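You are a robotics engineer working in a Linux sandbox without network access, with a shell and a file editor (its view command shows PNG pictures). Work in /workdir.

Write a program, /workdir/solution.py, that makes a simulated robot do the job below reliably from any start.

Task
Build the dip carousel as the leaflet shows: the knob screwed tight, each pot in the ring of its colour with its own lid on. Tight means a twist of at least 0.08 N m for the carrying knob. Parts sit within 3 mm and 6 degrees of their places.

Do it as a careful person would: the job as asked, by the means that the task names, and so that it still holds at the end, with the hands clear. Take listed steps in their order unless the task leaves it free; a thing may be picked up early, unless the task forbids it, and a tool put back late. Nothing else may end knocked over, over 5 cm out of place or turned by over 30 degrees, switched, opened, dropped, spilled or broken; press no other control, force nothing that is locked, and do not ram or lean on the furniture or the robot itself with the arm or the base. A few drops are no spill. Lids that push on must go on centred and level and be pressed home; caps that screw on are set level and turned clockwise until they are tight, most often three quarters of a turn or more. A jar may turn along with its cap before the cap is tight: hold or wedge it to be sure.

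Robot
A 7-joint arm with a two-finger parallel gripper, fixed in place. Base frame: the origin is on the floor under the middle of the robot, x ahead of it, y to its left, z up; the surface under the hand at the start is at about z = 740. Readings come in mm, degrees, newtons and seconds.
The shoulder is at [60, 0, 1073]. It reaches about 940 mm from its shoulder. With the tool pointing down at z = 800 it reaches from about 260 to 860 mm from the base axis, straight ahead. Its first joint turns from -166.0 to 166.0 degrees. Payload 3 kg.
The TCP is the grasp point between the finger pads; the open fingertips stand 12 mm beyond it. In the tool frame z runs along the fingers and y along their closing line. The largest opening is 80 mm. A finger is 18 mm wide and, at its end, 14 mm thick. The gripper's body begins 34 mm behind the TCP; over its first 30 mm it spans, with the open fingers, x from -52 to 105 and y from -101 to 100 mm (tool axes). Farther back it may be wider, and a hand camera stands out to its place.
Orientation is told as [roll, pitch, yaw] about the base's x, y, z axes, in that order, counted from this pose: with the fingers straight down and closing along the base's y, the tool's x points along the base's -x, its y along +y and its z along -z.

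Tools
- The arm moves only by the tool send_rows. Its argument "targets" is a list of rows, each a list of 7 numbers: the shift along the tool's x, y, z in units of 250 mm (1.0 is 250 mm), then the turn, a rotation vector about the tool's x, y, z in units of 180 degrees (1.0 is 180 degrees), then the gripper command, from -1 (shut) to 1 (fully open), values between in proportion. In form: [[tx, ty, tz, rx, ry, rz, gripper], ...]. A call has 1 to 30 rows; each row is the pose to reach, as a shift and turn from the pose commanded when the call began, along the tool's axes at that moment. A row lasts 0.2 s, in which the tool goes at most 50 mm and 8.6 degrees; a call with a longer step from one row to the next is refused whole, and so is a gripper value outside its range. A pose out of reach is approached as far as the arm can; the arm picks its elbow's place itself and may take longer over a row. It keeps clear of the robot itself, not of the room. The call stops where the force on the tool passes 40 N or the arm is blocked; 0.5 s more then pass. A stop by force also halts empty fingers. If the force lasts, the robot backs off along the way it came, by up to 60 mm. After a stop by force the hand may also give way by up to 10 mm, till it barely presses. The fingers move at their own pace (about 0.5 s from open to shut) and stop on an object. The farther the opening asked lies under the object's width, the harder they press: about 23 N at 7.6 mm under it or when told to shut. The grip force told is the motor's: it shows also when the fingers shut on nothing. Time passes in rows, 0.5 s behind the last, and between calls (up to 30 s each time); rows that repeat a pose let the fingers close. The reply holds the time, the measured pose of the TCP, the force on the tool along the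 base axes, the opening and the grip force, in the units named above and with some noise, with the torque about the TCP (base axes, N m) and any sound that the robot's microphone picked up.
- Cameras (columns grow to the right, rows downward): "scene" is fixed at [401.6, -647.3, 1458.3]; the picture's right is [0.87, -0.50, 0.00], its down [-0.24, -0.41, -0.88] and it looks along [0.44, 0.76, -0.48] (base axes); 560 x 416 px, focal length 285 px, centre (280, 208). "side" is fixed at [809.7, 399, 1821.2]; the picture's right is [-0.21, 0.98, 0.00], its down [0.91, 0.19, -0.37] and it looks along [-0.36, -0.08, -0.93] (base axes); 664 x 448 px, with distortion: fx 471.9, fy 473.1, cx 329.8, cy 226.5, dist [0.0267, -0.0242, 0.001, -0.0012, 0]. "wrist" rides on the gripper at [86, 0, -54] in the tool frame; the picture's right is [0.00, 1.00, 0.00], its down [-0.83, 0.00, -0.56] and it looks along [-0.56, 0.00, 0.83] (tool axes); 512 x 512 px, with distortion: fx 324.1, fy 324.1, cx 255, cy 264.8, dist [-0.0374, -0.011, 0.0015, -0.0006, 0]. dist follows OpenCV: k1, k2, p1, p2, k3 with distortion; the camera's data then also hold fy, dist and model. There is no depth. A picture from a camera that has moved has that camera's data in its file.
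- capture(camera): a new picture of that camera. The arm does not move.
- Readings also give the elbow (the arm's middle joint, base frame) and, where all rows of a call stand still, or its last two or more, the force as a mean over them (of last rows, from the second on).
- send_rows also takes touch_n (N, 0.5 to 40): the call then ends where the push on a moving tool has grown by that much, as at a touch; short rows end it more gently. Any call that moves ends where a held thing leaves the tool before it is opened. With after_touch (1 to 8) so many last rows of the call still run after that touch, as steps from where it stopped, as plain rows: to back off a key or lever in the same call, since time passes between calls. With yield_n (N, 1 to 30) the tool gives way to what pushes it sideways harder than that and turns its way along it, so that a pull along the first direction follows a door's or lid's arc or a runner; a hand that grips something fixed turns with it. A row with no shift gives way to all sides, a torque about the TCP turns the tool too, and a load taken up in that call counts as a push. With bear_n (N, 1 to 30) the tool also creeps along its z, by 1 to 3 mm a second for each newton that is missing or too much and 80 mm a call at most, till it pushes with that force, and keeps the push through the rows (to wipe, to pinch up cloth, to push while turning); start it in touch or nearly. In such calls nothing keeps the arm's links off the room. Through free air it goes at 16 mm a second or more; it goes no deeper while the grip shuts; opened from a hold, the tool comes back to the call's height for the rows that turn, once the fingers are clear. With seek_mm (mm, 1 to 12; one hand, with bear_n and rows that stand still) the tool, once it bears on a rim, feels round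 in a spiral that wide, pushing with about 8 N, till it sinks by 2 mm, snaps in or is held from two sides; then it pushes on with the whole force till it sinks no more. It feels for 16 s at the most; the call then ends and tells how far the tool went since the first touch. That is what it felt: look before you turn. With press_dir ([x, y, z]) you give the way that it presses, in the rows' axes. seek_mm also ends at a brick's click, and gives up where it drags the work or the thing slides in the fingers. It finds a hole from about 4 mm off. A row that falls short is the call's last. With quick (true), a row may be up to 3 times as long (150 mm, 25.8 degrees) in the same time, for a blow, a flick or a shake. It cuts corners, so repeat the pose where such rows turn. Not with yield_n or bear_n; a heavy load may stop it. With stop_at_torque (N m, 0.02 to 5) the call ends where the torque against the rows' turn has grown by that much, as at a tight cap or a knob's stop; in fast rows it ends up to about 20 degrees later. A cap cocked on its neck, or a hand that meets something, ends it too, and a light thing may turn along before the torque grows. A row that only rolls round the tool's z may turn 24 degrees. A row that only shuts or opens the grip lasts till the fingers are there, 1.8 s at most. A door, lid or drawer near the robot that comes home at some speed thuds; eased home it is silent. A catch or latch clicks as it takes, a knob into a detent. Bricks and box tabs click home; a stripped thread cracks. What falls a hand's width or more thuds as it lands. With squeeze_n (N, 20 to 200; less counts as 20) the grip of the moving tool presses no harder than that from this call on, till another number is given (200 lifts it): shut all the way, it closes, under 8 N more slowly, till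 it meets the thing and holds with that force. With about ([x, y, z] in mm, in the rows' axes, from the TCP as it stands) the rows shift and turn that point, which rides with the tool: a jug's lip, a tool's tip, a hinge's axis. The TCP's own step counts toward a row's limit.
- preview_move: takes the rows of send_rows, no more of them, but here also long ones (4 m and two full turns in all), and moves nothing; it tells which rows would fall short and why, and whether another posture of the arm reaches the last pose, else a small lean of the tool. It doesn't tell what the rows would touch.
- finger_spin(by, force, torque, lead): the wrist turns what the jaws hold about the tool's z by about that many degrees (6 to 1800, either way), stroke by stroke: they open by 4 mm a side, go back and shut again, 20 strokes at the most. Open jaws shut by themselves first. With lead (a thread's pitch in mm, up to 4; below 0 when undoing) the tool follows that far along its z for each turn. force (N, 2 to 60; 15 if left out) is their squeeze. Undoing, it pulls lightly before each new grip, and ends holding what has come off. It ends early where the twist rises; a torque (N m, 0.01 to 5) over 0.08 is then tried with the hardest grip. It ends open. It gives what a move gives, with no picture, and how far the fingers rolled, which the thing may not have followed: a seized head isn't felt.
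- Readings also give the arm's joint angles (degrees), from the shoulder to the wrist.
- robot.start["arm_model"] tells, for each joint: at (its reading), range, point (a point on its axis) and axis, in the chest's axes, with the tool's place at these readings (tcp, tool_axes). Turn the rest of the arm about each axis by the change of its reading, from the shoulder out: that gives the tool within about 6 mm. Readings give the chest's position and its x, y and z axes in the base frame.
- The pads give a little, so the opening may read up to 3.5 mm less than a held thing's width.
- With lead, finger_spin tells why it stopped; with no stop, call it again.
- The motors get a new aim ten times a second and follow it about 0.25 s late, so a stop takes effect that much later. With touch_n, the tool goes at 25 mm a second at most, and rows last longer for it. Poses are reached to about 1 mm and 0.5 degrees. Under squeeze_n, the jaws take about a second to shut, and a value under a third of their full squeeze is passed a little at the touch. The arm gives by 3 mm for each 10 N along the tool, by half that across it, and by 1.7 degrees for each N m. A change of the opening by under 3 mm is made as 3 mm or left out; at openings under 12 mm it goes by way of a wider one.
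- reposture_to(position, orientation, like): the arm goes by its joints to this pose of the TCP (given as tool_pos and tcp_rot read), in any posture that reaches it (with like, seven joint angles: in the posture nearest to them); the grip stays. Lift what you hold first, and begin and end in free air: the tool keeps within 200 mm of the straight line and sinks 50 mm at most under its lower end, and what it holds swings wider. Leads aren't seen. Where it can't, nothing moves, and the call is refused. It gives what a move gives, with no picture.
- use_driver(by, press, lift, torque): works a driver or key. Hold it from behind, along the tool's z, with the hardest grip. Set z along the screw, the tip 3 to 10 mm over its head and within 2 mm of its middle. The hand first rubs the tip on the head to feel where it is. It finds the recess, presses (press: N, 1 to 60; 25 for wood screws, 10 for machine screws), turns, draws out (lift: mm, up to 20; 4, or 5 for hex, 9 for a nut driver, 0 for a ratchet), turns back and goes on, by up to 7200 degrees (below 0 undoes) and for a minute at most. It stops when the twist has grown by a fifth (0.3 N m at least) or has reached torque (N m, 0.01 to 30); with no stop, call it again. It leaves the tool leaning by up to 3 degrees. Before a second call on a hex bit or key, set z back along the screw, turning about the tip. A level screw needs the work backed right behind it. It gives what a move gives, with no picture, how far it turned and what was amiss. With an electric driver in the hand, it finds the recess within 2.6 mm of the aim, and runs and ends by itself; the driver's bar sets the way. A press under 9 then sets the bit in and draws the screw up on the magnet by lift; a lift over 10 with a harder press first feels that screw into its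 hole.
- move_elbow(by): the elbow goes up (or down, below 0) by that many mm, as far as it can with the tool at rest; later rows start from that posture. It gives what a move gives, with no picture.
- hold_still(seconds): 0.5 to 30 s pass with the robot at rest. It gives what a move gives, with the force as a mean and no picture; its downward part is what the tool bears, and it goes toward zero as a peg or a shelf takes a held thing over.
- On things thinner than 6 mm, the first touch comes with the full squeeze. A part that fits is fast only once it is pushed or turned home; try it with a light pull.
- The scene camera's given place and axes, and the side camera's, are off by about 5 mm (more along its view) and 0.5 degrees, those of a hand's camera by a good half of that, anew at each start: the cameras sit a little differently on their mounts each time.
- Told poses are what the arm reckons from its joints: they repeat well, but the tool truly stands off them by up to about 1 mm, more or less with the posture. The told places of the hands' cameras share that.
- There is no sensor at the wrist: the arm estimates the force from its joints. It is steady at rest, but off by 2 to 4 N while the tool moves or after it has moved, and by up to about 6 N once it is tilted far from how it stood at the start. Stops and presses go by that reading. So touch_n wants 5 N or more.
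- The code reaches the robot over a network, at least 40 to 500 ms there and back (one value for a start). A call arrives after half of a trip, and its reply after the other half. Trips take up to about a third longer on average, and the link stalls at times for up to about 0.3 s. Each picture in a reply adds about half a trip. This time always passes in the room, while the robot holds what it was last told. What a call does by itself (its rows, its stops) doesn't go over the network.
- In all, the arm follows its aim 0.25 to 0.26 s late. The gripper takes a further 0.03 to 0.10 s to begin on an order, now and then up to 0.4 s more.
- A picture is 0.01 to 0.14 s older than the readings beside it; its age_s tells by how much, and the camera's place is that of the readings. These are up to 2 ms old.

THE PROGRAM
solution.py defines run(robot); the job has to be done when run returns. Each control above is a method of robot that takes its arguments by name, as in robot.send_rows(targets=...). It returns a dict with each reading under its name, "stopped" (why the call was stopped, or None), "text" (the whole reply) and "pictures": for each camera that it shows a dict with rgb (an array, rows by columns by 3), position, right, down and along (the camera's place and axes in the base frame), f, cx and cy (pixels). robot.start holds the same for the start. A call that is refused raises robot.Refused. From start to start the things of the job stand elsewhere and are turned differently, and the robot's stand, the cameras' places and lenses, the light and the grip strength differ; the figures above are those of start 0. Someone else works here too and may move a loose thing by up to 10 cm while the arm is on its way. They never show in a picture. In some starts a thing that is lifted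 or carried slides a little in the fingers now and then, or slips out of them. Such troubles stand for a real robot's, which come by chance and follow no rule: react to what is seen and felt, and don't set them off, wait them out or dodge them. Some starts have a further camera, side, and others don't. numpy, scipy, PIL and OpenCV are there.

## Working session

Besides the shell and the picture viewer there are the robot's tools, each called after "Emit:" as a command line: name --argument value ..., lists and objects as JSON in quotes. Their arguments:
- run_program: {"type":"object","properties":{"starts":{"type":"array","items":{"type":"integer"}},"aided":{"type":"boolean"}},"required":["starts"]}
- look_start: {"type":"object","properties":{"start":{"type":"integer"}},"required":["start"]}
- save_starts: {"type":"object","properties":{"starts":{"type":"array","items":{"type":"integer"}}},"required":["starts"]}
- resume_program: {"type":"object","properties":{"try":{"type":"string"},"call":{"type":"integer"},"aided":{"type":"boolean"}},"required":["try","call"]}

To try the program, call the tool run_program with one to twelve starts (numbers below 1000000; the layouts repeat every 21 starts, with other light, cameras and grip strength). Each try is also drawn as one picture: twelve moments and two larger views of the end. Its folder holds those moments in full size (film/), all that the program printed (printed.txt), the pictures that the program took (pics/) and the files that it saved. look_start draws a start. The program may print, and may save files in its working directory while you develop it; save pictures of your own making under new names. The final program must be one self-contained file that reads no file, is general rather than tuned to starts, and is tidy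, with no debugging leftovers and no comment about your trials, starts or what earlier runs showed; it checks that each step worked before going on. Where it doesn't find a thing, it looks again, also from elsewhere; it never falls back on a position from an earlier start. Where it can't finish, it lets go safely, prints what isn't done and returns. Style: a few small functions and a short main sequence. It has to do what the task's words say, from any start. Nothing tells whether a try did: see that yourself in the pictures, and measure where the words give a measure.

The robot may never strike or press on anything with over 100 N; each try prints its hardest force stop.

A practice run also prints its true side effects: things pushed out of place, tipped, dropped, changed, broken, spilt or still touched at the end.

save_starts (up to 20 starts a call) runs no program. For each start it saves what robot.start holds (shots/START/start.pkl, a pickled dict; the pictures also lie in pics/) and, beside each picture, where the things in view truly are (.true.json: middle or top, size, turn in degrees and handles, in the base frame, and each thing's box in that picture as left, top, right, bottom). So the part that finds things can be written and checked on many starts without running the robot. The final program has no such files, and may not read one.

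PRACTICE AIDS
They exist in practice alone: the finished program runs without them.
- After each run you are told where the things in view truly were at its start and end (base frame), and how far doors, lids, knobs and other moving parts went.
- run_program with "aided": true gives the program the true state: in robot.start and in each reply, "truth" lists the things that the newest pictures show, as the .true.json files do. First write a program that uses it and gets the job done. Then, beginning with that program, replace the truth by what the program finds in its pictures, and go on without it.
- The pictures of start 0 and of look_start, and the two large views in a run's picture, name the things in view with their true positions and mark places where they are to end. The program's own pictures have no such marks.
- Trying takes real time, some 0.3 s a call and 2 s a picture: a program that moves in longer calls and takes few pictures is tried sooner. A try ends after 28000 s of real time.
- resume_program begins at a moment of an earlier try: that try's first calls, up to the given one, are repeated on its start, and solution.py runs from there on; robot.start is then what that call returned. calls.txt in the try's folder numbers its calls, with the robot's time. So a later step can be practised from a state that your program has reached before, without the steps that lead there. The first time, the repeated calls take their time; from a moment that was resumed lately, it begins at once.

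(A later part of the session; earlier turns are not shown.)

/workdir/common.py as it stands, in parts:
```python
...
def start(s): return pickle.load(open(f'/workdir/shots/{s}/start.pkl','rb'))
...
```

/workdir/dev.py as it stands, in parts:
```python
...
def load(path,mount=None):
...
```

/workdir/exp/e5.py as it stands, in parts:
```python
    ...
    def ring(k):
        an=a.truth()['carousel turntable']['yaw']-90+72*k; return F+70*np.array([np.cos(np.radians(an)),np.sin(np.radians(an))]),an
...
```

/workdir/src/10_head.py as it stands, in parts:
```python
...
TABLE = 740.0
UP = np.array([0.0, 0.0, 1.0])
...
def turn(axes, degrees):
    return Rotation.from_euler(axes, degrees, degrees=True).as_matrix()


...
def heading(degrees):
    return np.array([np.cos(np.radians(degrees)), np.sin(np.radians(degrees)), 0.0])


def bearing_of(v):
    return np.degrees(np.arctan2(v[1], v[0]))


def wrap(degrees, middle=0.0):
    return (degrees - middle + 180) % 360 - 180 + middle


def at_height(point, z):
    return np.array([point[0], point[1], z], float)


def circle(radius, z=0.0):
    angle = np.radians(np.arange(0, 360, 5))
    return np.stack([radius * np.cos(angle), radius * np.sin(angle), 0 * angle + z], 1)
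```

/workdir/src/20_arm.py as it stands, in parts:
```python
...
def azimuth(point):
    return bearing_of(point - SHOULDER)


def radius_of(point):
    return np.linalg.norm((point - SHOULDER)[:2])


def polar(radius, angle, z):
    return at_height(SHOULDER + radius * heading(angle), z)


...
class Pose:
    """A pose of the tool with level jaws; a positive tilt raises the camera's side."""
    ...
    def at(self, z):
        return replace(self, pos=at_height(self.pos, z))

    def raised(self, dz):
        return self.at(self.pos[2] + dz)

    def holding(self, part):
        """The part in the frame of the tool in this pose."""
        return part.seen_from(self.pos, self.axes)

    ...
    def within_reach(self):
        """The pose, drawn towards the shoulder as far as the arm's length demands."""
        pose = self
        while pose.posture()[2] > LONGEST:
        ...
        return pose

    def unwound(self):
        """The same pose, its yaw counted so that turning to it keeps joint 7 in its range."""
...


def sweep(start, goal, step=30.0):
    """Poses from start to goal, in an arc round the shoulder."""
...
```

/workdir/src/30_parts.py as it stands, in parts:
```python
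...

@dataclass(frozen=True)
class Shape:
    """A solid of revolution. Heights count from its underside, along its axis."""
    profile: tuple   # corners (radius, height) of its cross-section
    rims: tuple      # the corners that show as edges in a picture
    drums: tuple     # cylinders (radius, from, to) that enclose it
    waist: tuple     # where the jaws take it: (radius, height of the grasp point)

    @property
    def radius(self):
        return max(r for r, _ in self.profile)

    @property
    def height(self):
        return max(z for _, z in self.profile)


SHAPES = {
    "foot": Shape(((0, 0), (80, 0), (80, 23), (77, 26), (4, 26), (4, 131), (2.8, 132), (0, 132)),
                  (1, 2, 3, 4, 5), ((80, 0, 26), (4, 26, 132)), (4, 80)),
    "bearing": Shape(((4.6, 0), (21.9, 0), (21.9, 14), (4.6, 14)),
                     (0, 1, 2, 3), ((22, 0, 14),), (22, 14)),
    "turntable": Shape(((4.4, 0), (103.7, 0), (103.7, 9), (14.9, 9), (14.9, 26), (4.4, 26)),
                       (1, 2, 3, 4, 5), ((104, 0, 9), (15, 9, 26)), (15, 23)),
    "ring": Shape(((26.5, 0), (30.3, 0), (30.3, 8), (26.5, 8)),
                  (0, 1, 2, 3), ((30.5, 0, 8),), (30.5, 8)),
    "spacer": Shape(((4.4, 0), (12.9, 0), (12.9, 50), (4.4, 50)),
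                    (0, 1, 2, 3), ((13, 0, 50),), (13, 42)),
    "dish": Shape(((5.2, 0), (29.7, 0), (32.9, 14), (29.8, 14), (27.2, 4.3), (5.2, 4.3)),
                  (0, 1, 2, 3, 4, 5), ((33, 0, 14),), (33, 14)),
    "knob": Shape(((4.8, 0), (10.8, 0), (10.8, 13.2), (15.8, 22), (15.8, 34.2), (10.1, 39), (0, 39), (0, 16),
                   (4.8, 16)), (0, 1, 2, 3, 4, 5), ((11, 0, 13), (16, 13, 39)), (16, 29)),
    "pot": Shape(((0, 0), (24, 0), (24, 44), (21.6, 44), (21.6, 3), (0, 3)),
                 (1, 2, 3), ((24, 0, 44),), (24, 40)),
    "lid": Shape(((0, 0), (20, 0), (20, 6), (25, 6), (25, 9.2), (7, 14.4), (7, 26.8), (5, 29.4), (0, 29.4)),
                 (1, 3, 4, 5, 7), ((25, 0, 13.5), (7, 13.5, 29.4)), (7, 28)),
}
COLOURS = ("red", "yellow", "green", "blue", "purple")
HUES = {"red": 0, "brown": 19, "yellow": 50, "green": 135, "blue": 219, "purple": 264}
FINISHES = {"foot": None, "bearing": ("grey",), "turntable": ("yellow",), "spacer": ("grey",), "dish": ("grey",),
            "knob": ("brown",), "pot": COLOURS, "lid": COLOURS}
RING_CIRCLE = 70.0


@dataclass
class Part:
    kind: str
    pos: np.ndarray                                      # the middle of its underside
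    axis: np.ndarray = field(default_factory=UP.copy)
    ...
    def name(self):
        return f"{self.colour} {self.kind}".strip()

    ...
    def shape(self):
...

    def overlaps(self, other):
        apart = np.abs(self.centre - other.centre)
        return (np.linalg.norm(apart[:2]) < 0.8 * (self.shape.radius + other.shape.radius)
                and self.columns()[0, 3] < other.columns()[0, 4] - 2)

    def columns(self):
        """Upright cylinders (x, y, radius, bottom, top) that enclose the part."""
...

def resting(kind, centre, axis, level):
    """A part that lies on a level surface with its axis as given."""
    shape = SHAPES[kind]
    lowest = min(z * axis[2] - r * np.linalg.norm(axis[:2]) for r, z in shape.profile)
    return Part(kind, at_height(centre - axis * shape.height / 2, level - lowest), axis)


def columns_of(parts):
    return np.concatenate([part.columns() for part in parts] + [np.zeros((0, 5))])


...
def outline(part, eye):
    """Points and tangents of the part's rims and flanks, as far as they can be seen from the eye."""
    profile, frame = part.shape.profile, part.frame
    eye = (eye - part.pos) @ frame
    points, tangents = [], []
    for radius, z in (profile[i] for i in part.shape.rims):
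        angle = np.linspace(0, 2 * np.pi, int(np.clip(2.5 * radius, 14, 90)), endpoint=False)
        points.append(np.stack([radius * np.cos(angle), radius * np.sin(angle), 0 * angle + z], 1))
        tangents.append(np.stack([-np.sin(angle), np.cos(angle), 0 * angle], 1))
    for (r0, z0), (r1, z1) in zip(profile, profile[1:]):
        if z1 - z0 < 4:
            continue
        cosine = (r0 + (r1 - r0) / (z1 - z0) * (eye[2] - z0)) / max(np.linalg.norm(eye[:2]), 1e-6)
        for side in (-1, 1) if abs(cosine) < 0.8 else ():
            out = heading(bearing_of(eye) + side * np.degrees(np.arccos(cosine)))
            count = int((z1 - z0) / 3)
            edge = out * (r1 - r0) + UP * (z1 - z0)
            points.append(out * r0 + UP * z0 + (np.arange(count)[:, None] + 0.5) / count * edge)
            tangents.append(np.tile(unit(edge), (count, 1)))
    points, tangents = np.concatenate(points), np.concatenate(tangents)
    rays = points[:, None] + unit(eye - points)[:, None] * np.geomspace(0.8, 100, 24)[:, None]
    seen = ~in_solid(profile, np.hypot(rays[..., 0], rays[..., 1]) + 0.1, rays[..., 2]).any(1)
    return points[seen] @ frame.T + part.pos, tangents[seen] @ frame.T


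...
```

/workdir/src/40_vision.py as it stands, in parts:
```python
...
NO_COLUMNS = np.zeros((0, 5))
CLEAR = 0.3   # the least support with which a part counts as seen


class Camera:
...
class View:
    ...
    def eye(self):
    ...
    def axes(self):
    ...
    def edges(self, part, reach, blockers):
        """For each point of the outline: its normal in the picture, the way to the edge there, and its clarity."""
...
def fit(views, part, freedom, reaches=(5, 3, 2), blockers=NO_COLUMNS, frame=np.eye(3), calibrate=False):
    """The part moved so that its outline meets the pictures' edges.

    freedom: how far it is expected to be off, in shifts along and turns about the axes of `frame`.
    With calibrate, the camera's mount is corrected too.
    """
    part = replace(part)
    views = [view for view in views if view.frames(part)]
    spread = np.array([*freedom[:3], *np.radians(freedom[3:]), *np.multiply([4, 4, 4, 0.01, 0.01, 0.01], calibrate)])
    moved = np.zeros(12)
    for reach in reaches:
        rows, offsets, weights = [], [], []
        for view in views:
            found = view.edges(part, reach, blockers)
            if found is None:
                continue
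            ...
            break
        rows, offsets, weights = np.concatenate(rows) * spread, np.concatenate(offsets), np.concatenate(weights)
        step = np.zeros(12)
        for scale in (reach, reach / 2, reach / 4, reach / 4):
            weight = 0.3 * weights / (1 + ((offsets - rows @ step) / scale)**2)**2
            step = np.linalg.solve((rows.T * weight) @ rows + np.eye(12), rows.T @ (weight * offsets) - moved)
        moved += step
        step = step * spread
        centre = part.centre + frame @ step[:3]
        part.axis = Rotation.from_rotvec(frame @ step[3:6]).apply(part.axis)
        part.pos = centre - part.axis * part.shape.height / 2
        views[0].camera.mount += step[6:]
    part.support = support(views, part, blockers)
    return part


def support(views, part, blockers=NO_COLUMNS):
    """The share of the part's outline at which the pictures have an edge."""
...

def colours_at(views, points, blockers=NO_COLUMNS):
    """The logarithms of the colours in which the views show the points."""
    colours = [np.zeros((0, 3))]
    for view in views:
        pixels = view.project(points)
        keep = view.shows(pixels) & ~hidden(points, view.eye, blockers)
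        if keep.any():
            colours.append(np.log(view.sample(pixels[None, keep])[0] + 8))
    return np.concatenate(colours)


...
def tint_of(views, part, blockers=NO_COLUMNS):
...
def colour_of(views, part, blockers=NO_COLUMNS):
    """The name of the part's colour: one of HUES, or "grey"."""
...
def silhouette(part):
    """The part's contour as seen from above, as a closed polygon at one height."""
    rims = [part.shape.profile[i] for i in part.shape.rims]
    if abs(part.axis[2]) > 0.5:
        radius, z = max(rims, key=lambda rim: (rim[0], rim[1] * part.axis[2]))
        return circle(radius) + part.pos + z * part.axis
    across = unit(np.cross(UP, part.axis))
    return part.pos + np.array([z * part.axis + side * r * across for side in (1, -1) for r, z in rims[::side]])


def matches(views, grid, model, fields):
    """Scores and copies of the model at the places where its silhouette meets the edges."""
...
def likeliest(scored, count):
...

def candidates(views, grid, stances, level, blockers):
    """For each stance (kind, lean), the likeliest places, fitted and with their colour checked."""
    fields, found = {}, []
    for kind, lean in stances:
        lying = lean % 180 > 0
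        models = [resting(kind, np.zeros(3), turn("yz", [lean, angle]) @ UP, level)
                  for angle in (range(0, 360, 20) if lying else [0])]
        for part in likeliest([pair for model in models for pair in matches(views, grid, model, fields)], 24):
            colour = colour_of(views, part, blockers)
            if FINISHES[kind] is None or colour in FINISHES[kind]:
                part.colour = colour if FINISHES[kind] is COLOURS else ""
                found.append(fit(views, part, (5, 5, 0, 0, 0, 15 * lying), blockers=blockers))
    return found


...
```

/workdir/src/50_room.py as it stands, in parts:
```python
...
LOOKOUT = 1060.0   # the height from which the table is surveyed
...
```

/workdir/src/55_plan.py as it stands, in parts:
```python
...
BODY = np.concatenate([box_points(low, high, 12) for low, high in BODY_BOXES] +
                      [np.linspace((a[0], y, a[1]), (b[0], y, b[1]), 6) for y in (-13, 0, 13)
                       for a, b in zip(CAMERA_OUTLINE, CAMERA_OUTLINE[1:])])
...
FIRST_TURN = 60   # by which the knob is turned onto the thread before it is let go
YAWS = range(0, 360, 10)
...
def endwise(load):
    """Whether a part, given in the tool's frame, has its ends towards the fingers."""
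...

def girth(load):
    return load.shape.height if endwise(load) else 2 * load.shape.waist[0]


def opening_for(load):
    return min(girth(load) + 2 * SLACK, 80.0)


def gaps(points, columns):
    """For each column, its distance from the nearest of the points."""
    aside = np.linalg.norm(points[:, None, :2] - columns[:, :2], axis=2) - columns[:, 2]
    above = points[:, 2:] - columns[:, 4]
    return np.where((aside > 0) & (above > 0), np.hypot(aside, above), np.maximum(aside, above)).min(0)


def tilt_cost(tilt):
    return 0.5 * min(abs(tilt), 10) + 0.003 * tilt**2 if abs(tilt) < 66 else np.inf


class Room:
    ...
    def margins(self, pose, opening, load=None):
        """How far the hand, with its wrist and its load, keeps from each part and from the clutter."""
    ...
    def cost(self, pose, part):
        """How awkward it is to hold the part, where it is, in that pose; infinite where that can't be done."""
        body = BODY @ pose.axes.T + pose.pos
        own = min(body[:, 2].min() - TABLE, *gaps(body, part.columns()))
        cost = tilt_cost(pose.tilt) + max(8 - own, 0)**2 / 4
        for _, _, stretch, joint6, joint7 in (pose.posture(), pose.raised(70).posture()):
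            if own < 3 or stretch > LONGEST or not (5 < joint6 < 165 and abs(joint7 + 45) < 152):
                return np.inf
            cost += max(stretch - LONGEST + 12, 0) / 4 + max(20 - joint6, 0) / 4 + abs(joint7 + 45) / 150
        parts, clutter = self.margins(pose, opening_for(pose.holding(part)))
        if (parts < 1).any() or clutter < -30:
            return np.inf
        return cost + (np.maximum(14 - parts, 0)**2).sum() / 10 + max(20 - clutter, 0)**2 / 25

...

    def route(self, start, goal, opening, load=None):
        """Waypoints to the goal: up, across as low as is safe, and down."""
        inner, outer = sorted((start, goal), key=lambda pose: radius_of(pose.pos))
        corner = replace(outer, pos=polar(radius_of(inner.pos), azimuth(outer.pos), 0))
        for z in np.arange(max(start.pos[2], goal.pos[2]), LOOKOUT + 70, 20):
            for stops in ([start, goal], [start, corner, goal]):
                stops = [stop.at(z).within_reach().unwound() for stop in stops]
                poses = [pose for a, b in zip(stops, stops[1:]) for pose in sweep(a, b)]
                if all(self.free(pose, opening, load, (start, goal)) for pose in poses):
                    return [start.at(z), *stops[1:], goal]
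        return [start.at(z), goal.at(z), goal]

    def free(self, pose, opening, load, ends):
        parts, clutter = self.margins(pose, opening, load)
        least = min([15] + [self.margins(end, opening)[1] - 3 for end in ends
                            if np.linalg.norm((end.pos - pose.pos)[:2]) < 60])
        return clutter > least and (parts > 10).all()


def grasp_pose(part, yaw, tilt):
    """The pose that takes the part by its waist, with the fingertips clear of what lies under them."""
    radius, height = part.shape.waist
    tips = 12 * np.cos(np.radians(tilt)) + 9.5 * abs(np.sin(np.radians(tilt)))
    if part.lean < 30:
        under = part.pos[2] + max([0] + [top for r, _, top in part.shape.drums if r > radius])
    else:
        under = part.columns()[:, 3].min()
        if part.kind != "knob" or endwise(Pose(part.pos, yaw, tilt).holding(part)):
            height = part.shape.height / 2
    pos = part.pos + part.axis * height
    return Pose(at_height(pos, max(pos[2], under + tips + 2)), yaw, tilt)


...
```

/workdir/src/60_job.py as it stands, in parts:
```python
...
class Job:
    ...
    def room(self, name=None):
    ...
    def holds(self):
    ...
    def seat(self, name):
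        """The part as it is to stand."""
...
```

View /workdir/v/m.png

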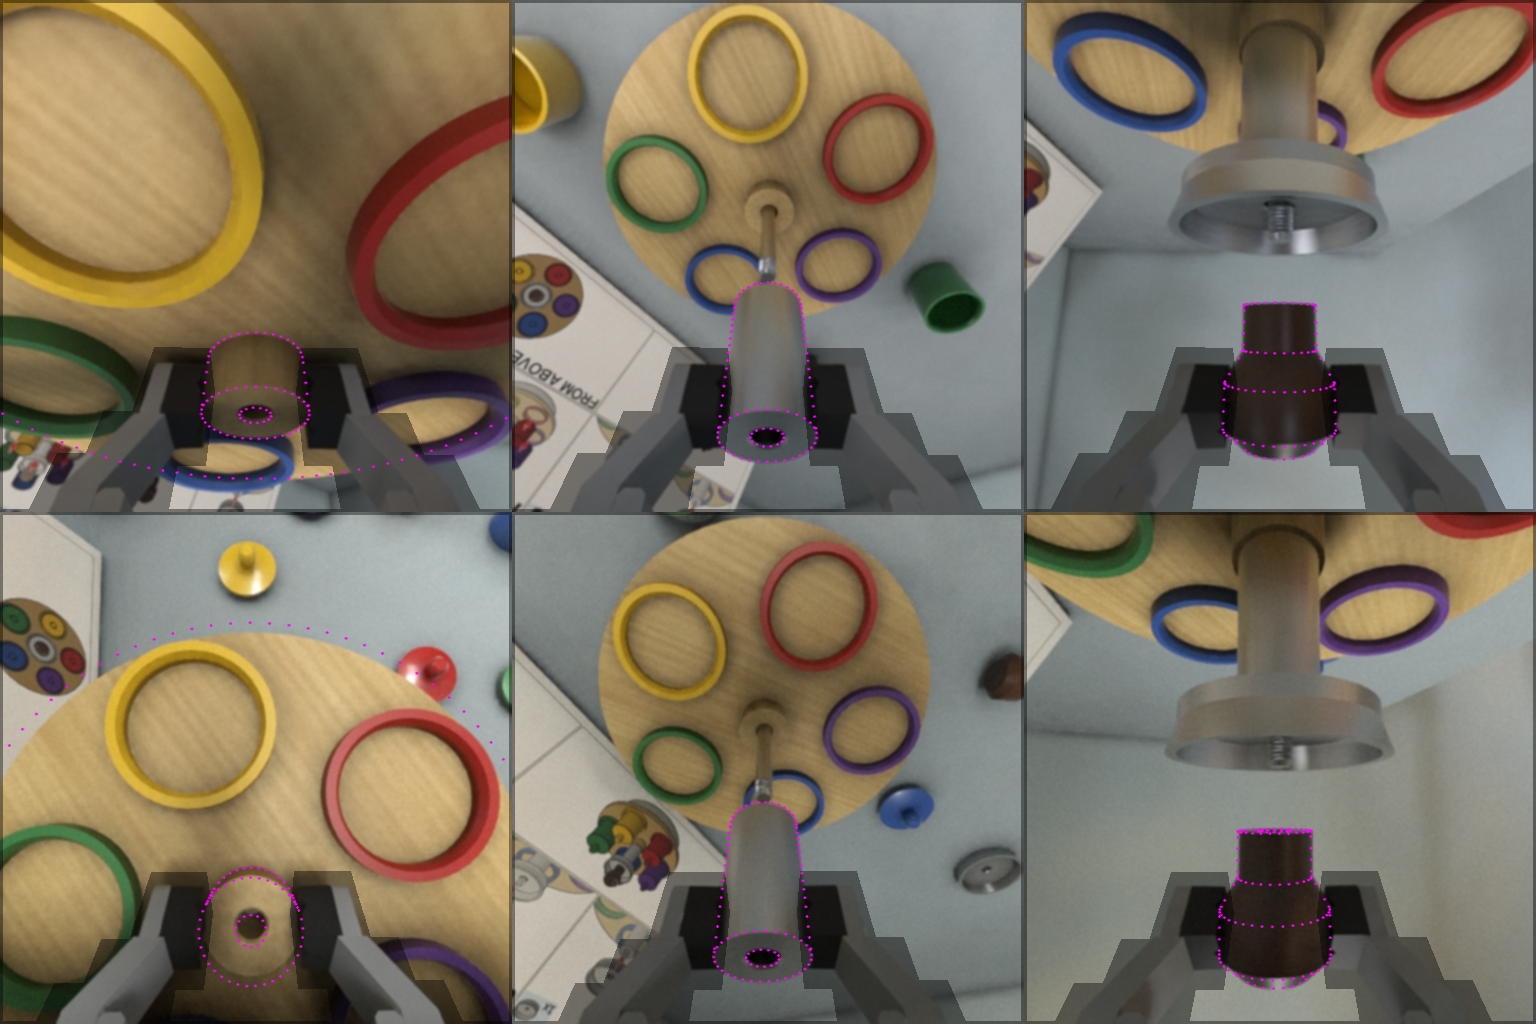

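```bash
cd /workdir && cp -r src exp/src_ctx3a
python - <<'EOF'
def sub(f,a,b):
    s=open(f).read(); assert s.count(a)==1,(f,a,s.count(a)); open(f,'w').write(s.replace(a,b))
def between(f,a,b,new):
    s=open(f).read(); i=s.index(a); j=s.index(b,i) if b else len(s); open(f,'w').write(s[:i]+new+s[j:])

f='src/30_parts.py'
between(f,'    profile: tuple ','    @property\n    def radius','''    profile: tuple           # corners (radius, height) of its cross-section
    rims: tuple              # the corners that show as edges in a picture
    drums: tuple             # cylinders (radius, from, to) that enclose it
    grips: tuple = (0, 0)    # the heights at which the jaws take it when it stands, and when it has tipped
    rests: tuple = ()        # the leans in which it can lie when it has tipped
    steady: float = 8.0      # the largest lean from which it settles upright

''')
between(f,'SHAPES = {','COLOURS = ','''SHAPES = {
    "foot": Shape(((0, 0), (80, 0), (80, 23), (77, 26), (4, 26), (4, 131), (2.8, 132), (0, 132)),
                  (1, 2, 3, 4, 5), ((80, 0, 26), (4, 26, 132))),
    "bearing": Shape(((4.6, 0), (21.9, 0), (21.9, 14), (4.6, 14)),
                     (0, 1, 2, 3), ((22, 0, 14),), (14, 7), (90,), 45),
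    "turntable": Shape(((4.4, 0), (103.7, 0), (103.7, 9), (14.9, 9), (14.9, 26), (4.4, 26)),
                       (1, 2, 3, 4, 5), ((104, 0, 9), (15, 9, 26)), (23, 23)),
    "ring": Shape(((26.5, 0), (30.3, 0), (30.3, 8), (26.5, 8)),
                  (0, 1, 2, 3), ((30.5, 0, 8),)),
    "spacer": Shape(((4.4, 0), (12.9, 0), (12.9, 50), (4.4, 50)),
                    (0, 1, 2, 3), ((13, 0, 50),), (42, 38), (90,)),
    "dish": Shape(((5.2, 0), (29.7, 0), (32.9, 14), (29.8, 14), (27.2, 4.3), (5.2, 4.3)),
                  (0, 1, 2, 3, 4, 5), ((33, 0, 14),), (14, 7), (180,), 98),
    "knob": Shape(((4.8, 0), (10.8, 0), (10.8, 13.2), (15.8, 22), (15.8, 34.2), (10.1, 39), (0, 39), (0, 16),
                   (4.8, 16)), (0, 1, 2, 3, 4, 5), ((11, 0, 13), (16, 13, 39)), (29, 29), (90, 180)),
    "pot": Shape(((0, 0), (24, 0), (24, 44), (21.6, 44), (21.6, 3), (0, 3)),
                 (1, 2, 3), ((24, 0, 44),), (40, 30), (90, 180), 15),
    "lid": Shape(((0, 0), (20, 0), (20, 6), (25, 6), (25, 9.2), (7, 14.4), (7, 26.8), (5, 29.4), (0, 29.4)),
                 (1, 3, 4, 5, 7), ((25, 0, 13.5), (7, 13.5, 29.4)), (28, 7.5), (136,), 65),
}
''')
between(f,'@dataclass\nclass Part','    @property\n    def name','''@dataclass
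class Part:
    kind: str
    pos: np.ndarray                                          # the middle of its underside
    frame: np.ndarray = field(default_factory=np.eye(3).copy)
    colour: str = ""
    rings: tuple = ()                                        # a turntable's rings, in its own frame
    support: float = 0.0                                     # the share of its outline that the pictures show
    evidence: float = 0.0                                    # how much more of it they show than chance would

''')
between(f,'    @property\n    def centre','    def overlaps','''    @property
    def axis(self):
        return self.frame[:, 2]

    @property
    def centre(self):
        return self.pos + self.axis * self.shape.height / 2

    @property
    def lean(self):
        return np.degrees(np.arccos(np.clip(self.axis[2], -1, 1)))

    @property
    def bottom(self):
        level = np.linalg.norm(self.axis[:2])
        return self.pos[2] + min(z * self.axis[2] - r * level for r, z in self.shape.profile)

    def carried(self, pos, axes):
        """The part in the base frame, where it is given in a frame at pos with these axes."""
        return replace(self, pos=pos + axes @ self.pos, frame=axes @ self.frame)

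    def seen_from(self, pos, axes):
        """The part in a frame at pos with these axes."""
        return replace(self, pos=(self.pos - pos) @ axes, frame=axes.T @ self.frame)

    def turned(self, rotation, centre):
        """The part, turned by a rotation vector and with its middle at centre."""
        frame = Rotation.from_rotvec(rotation).as_matrix() @ self.frame
        return replace(self, pos=centre - frame[:, 2] * self.shape.height / 2, frame=frame)

    def resting(self, spot, level):
        """The part, turned as it is, over that spot on a level surface."""
        return replace(self, pos=self.pos + at_height(spot - self.centre, level - self.bottom))

    def settled(self, slack):
        """The part in the stance that it takes when it is let go; None where that is left to chance."""
        leans = [lean for lean in self.shape.rests if abs(self.lean - lean) <= slack]
        if self.lean > self.shape.steady and not leans:
            return None
        frame = turn("yz", [leans[0] if leans else 0, bearing_of(self.axis)])
        return replace(self, frame=frame, rings=()).resting(self.centre, self.bottom)

''')
between(f,'def resting(kind','def columns_of','''def part_named(name):
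    colour, _, kind = name.rpartition(" ")
    return Part(kind, np.zeros(3), colour=colour)


''')
sub(f,'''    return points[seen] @ frame.T + part.pos, tangents[seen] @ frame.T
''','''    pieces = [(points[seen], tangents[seen])] + [outline(ring, eye) for ring in part.rings]
    points, tangents = map(np.concatenate, zip(*pieces))
    return points @ frame.T + part.pos, tangents @ frame.T
''')

f='src/40_vision.py'
sub(f,'''        centre = part.centre + frame @ step[:3]
        part.axis = Rotation.from_rotvec(frame @ step[3:6]).apply(part.axis)
        part.pos = centre - part.axis * part.shape.height / 2
''','''        part = part.turned(frame @ step[3:6], part.centre + frame @ step[:3])
''')
sub(f,'''    part = replace(part)
    views = [view''','''    views = [view''')
between(f,'    part.support = support(views, part, blockers)','def colours_at','''    return rated(views, part, blockers)


def rated(views, part, blockers=NO_COLUMNS):
    """The part with the support and the evidence that the pictures' edges give it."""
    found = [edges for edges in (view.edges(part, 1.5, blockers) for view in views) if edges is not None]
    hits = np.concatenate([[]] + [clarity * np.exp(-(offsets / 1.5)**2) for _, _, offsets, clarity in found])
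    return replace(part, support=hits.sum() / (len(hits) + 10), evidence=(hits - CHANCE).sum())


''')
sub(f,'''CLEAR = 0.3   # the least support with which a part counts as seen
''','''CLEAR = 0.3     # the least support with which a part counts as seen
CHANCE = 0.22   # the support that a misplaced outline may gather
''')
sub(f,'''        return circle(radius) + part.pos + z * part.axis
''','''        return circle(radius, z) @ part.frame.T + part.pos
''')
between(f,'def candidates',None,'''def proposals(views, grid, kind, lean, level, fields, count):
    """The likeliest places of a part of that kind, lying with that lean on that level."""
    models = [Part(kind, np.zeros(3), turn("yz", [lean, angle])).resting(np.zeros(3), level)
              for angle in (range(0, 360, 20) if lean % 180 else [0])]
    return likeliest([pair for model in models for pair in matches(views, grid, model, fields)], count)


def painted(views, part, blockers=NO_COLUMNS):
    """The part under the name that its colour gives it; None where no such part has that colour."""
    finishes, colour = FINISHES[part.kind], colour_of(views, part, blockers)
    if finishes is None or colour in finishes:
        return replace(part, colour=colour if finishes is COLOURS else "")
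    return None


def candidates(views, grid, stances, level, blockers):
    """What may be parts in the given stances (kind, lean), the clearest first."""
    fields, found = {}, []
    for kind, lean in stances:
        guesses = (painted(views, guess, blockers) for guess in proposals(views, grid, kind, lean, level, fields, 24))
        found += [fit(views, guess, (5, 5, 0, 0, 0, 15), blockers=blockers) for guess in guesses if guess]
    return sorted((part for part in found if part.support > CLEAR), key=lambda part: -part.support)


def tumbled(views, grid, name, blockers):
    """What may be the named part in any stance and on top of anything, the best attested first."""
    model, fields = part_named(name), {}
    guesses = [painted(views, guess, blockers) for level in TABLE + np.arange(0, 130, 12)
               for lean in (0, *model.shape.rests) for guess in proposals(views, grid, model.kind, lean, level, fields, 8)]
    found = [fit(views, guess, (5, 5, 6, 15, 15, 15), (7, 5, 4), blockers) for guess in guesses if guess and guess.name == name]
    found = [fit(views, part, (3, 3, 3, 10, 10, 10), (4, 3, 2, 2), blockers)
             for part in sorted(found, key=lambda part: -part.evidence)[:20]]
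    return sorted((part for part in found if part.support > CLEAR), key=lambda part: -part.evidence)


def find_rings(views, turntable, blockers):
    """The turntable's five rings by colour."""
    def rings(angle):
        places = [RING_CIRCLE * heading(angle + 72 * i) + 9 * UP for i in range(5)]
        return [Part("ring", place).carried(turntable.pos, turntable.frame) for place in places]

    angle = max(np.arange(0, 72, 1.2), key=lambda a: sum(rated(views, ring, blockers).support for ring in rings(a)))
    found = [fit(views, ring, (1.5, 1.5, 1.5, 0, 0, 0), (3, 2), blockers) for ring in rings(angle)]
    angles = [wrap(bearing_of((ring.pos - turntable.pos) @ turntable.frame) - 72 * i, angle) for i, ring in enumerate(found)]
    angle = np.average(angles, weights=[ring.support**2 + 1e-6 for ring in found])
    hues = np.array([bearing_of(tint_of(views, ring, blockers)) for ring in found])
    _, order = linear_sum_assignment(np.abs(wrap(np.array([HUES[c] for c in COLOURS])[:, None] - hues)))
    return {colour: replace(rings(angle)[i], support=found[i].support) for colour, i in zip(COLOURS, order)}


''')

f='src/55_plan.py'
between(f,'def girth','def opening_for','''def girth(load):
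    """How far apart the fingers are when they hold the part."""
    drums, height = load.shape.drums, -load.pos @ load.axis
    return load.shape.height if endwise(load) else 2 * (drums[-1] if height > drums[-1][1] else drums[0])[0]


''')
between(f,'def gaps','def tilt_cost','''def distance(aside, above):
    """The distance from a cylinder, given the distances from its side and from its end."""
    return np.where((aside > 0) & (above > 0), np.hypot(aside, above), np.maximum(aside, above))


def gaps(points, columns):
    """For each column, its distance from the nearest of the points."""
    aside = np.linalg.norm(points[:, None, :2] - columns[:, :2], axis=2) - columns[:, 2]
    return distance(aside, points[:, 2:] - columns[:, 4]).min(0)


def body_gap(pose, load):
    """How far the gripper's body keeps from the table and from the part that it holds."""
    x, y, z = ((BODY - load.pos) @ load.frame).T
    own = [distance(np.hypot(x, y) - r, np.maximum(z - high, low - z)).min() for r, low, high in load.shape.drums]
    return min((BODY @ pose.axes[2]).min() + pose.pos[2] - TABLE, *own)


''')
sub(f,'''        body = BODY @ pose.axes.T + pose.pos
        own = min(body[:, 2].min() - TABLE, *gaps(body, part.columns()))
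''','''        load = pose.holding(part)
        own = body_gap(pose, load)
''')
sub(f,'self.margins(pose, opening_for(pose.holding(part)))','self.margins(pose, opening_for(load))')
between(f,'    def route','    def free','''    def route(self, start, goal, opening, load=None):
        """Waypoints to the goal, in an arc or round a corner. A load is carried no higher than it has to be."""
        inner, outer = sorted((start, goal), key=lambda pose: radius_of(pose.pos))
        corner = replace(outer, pos=polar(radius_of(inner.pos), azimuth(outer.pos), outer.pos[2])).unwound()
        levels = np.arange(min(start.pos[2], goal.pos[2]), LOOKOUT + 70, 15)
        ways = []
        for poses in ([start, *sweep(start, goal)], [start, *sweep(start, corner), *sweep(corner, goal)]):
            needed = [next((z for z in levels if self.free(pose.at(z).within_reach(), opening, load, (start, goal))),
                           levels[-1]) for pose in poses]
            needed[0], needed[-1] = max(needed[0], start.pos[2]), max(needed[-1], goal.pos[2])
            needed = ndimage.maximum_filter1d(needed, 2 * len(poses) if load is None else 3, mode="nearest")
            heights = np.minimum(np.maximum.accumulate(needed), np.maximum.accumulate(needed[::-1])[::-1])
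            ways.append([pose.at(z).within_reach() for pose, z in zip(poses, heights)])
        return min(ways, key=lambda way: max(pose.pos[2] for pose in way) + len(way)) + [goal]

''')
between(f,'def grasp_pose',None,'''    def grasp(self, part, yaw, tilt):
        """The cost and the pose of a grasp; where the part lies among others, the fingers stay a little higher."""
        pose = grasp_pose(part, yaw, tilt)
        lifts = (0, 4, 8) if part.bottom > TABLE + 5 else (0,)
        return cheapest((self.cost(pose.raised(lift), part) + 5 * lift, pose.raised(lift)) for lift in lifts)


def cheapest(options):
    return min(options, key=lambda option: option[0])


def grasp_pose(part, yaw, tilt):
    """The pose that takes the part, with the fingertips clear of what lies under them."""
    height, under = part.shape.grips[int(part.lean > 50)], max(part.bottom, TABLE)
    if part.lean > 50 and (part.lean > 160 or endwise(Pose(part.pos, yaw, tilt).holding(part))):
        height = part.shape.height / 2 if part.lean < 160 or part.kind != "knob" else height
    elif part.lean <= 50 and part.kind in ("turntable", "lid"):
        under = part.pos[2] + part.shape.drums[0][2] * part.axis[2]
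    slant = tilt if part.lean > 50 else tilt - wrap(upright_tilt(Pose(part.pos, yaw, 0).holding(part)))
    tips = 12 * np.cos(np.radians(slant)) + 9.5 * abs(np.sin(np.radians(slant)))
    pos = part.pos + part.axis * height
    return Pose(at_height(pos, max(pos[2], under + tips + 2)), yaw, tilt)


def upright_tilt(load):
    """The tilt of the tool that brings a part, given in the tool's frame, upright."""
    return np.degrees(np.arctan2(load.axis[0], -load.axis[2]))


def set_down_pose(load, seat, yaw):
    """The pose that brings a part, given in the tool's frame, upright onto its seat."""
    pose = Pose(seat.pos, yaw, upright_tilt(load))
    return replace(pose, pos=seat.pos - pose.axes @ load.pos)


def best_set_down(room, load, seat):
    """The cost and the pose of the best way to bring the load to its seat. The knob needs room to be turned."""
    poses = [set_down_pose(load, seat, yaw) for yaw in YAWS]
    if endwise(load) or girth(load) > girth(Pose(seat.pos + load.shape.grips[0] * UP, 0, 0).holding(seat)):
        return np.inf, None
    costs = np.array([room.cost(pose, pose_load(pose, load)) for pose in poses])
    if seat.kind == "knob":
        costs = np.max([np.roll(costs, step) for step in range(FIRST_TURN // YAWS.step + 1)], 0)
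    return costs.min(), poses[costs.argmin()]
''')
EOF
```

```text
(no output)
```

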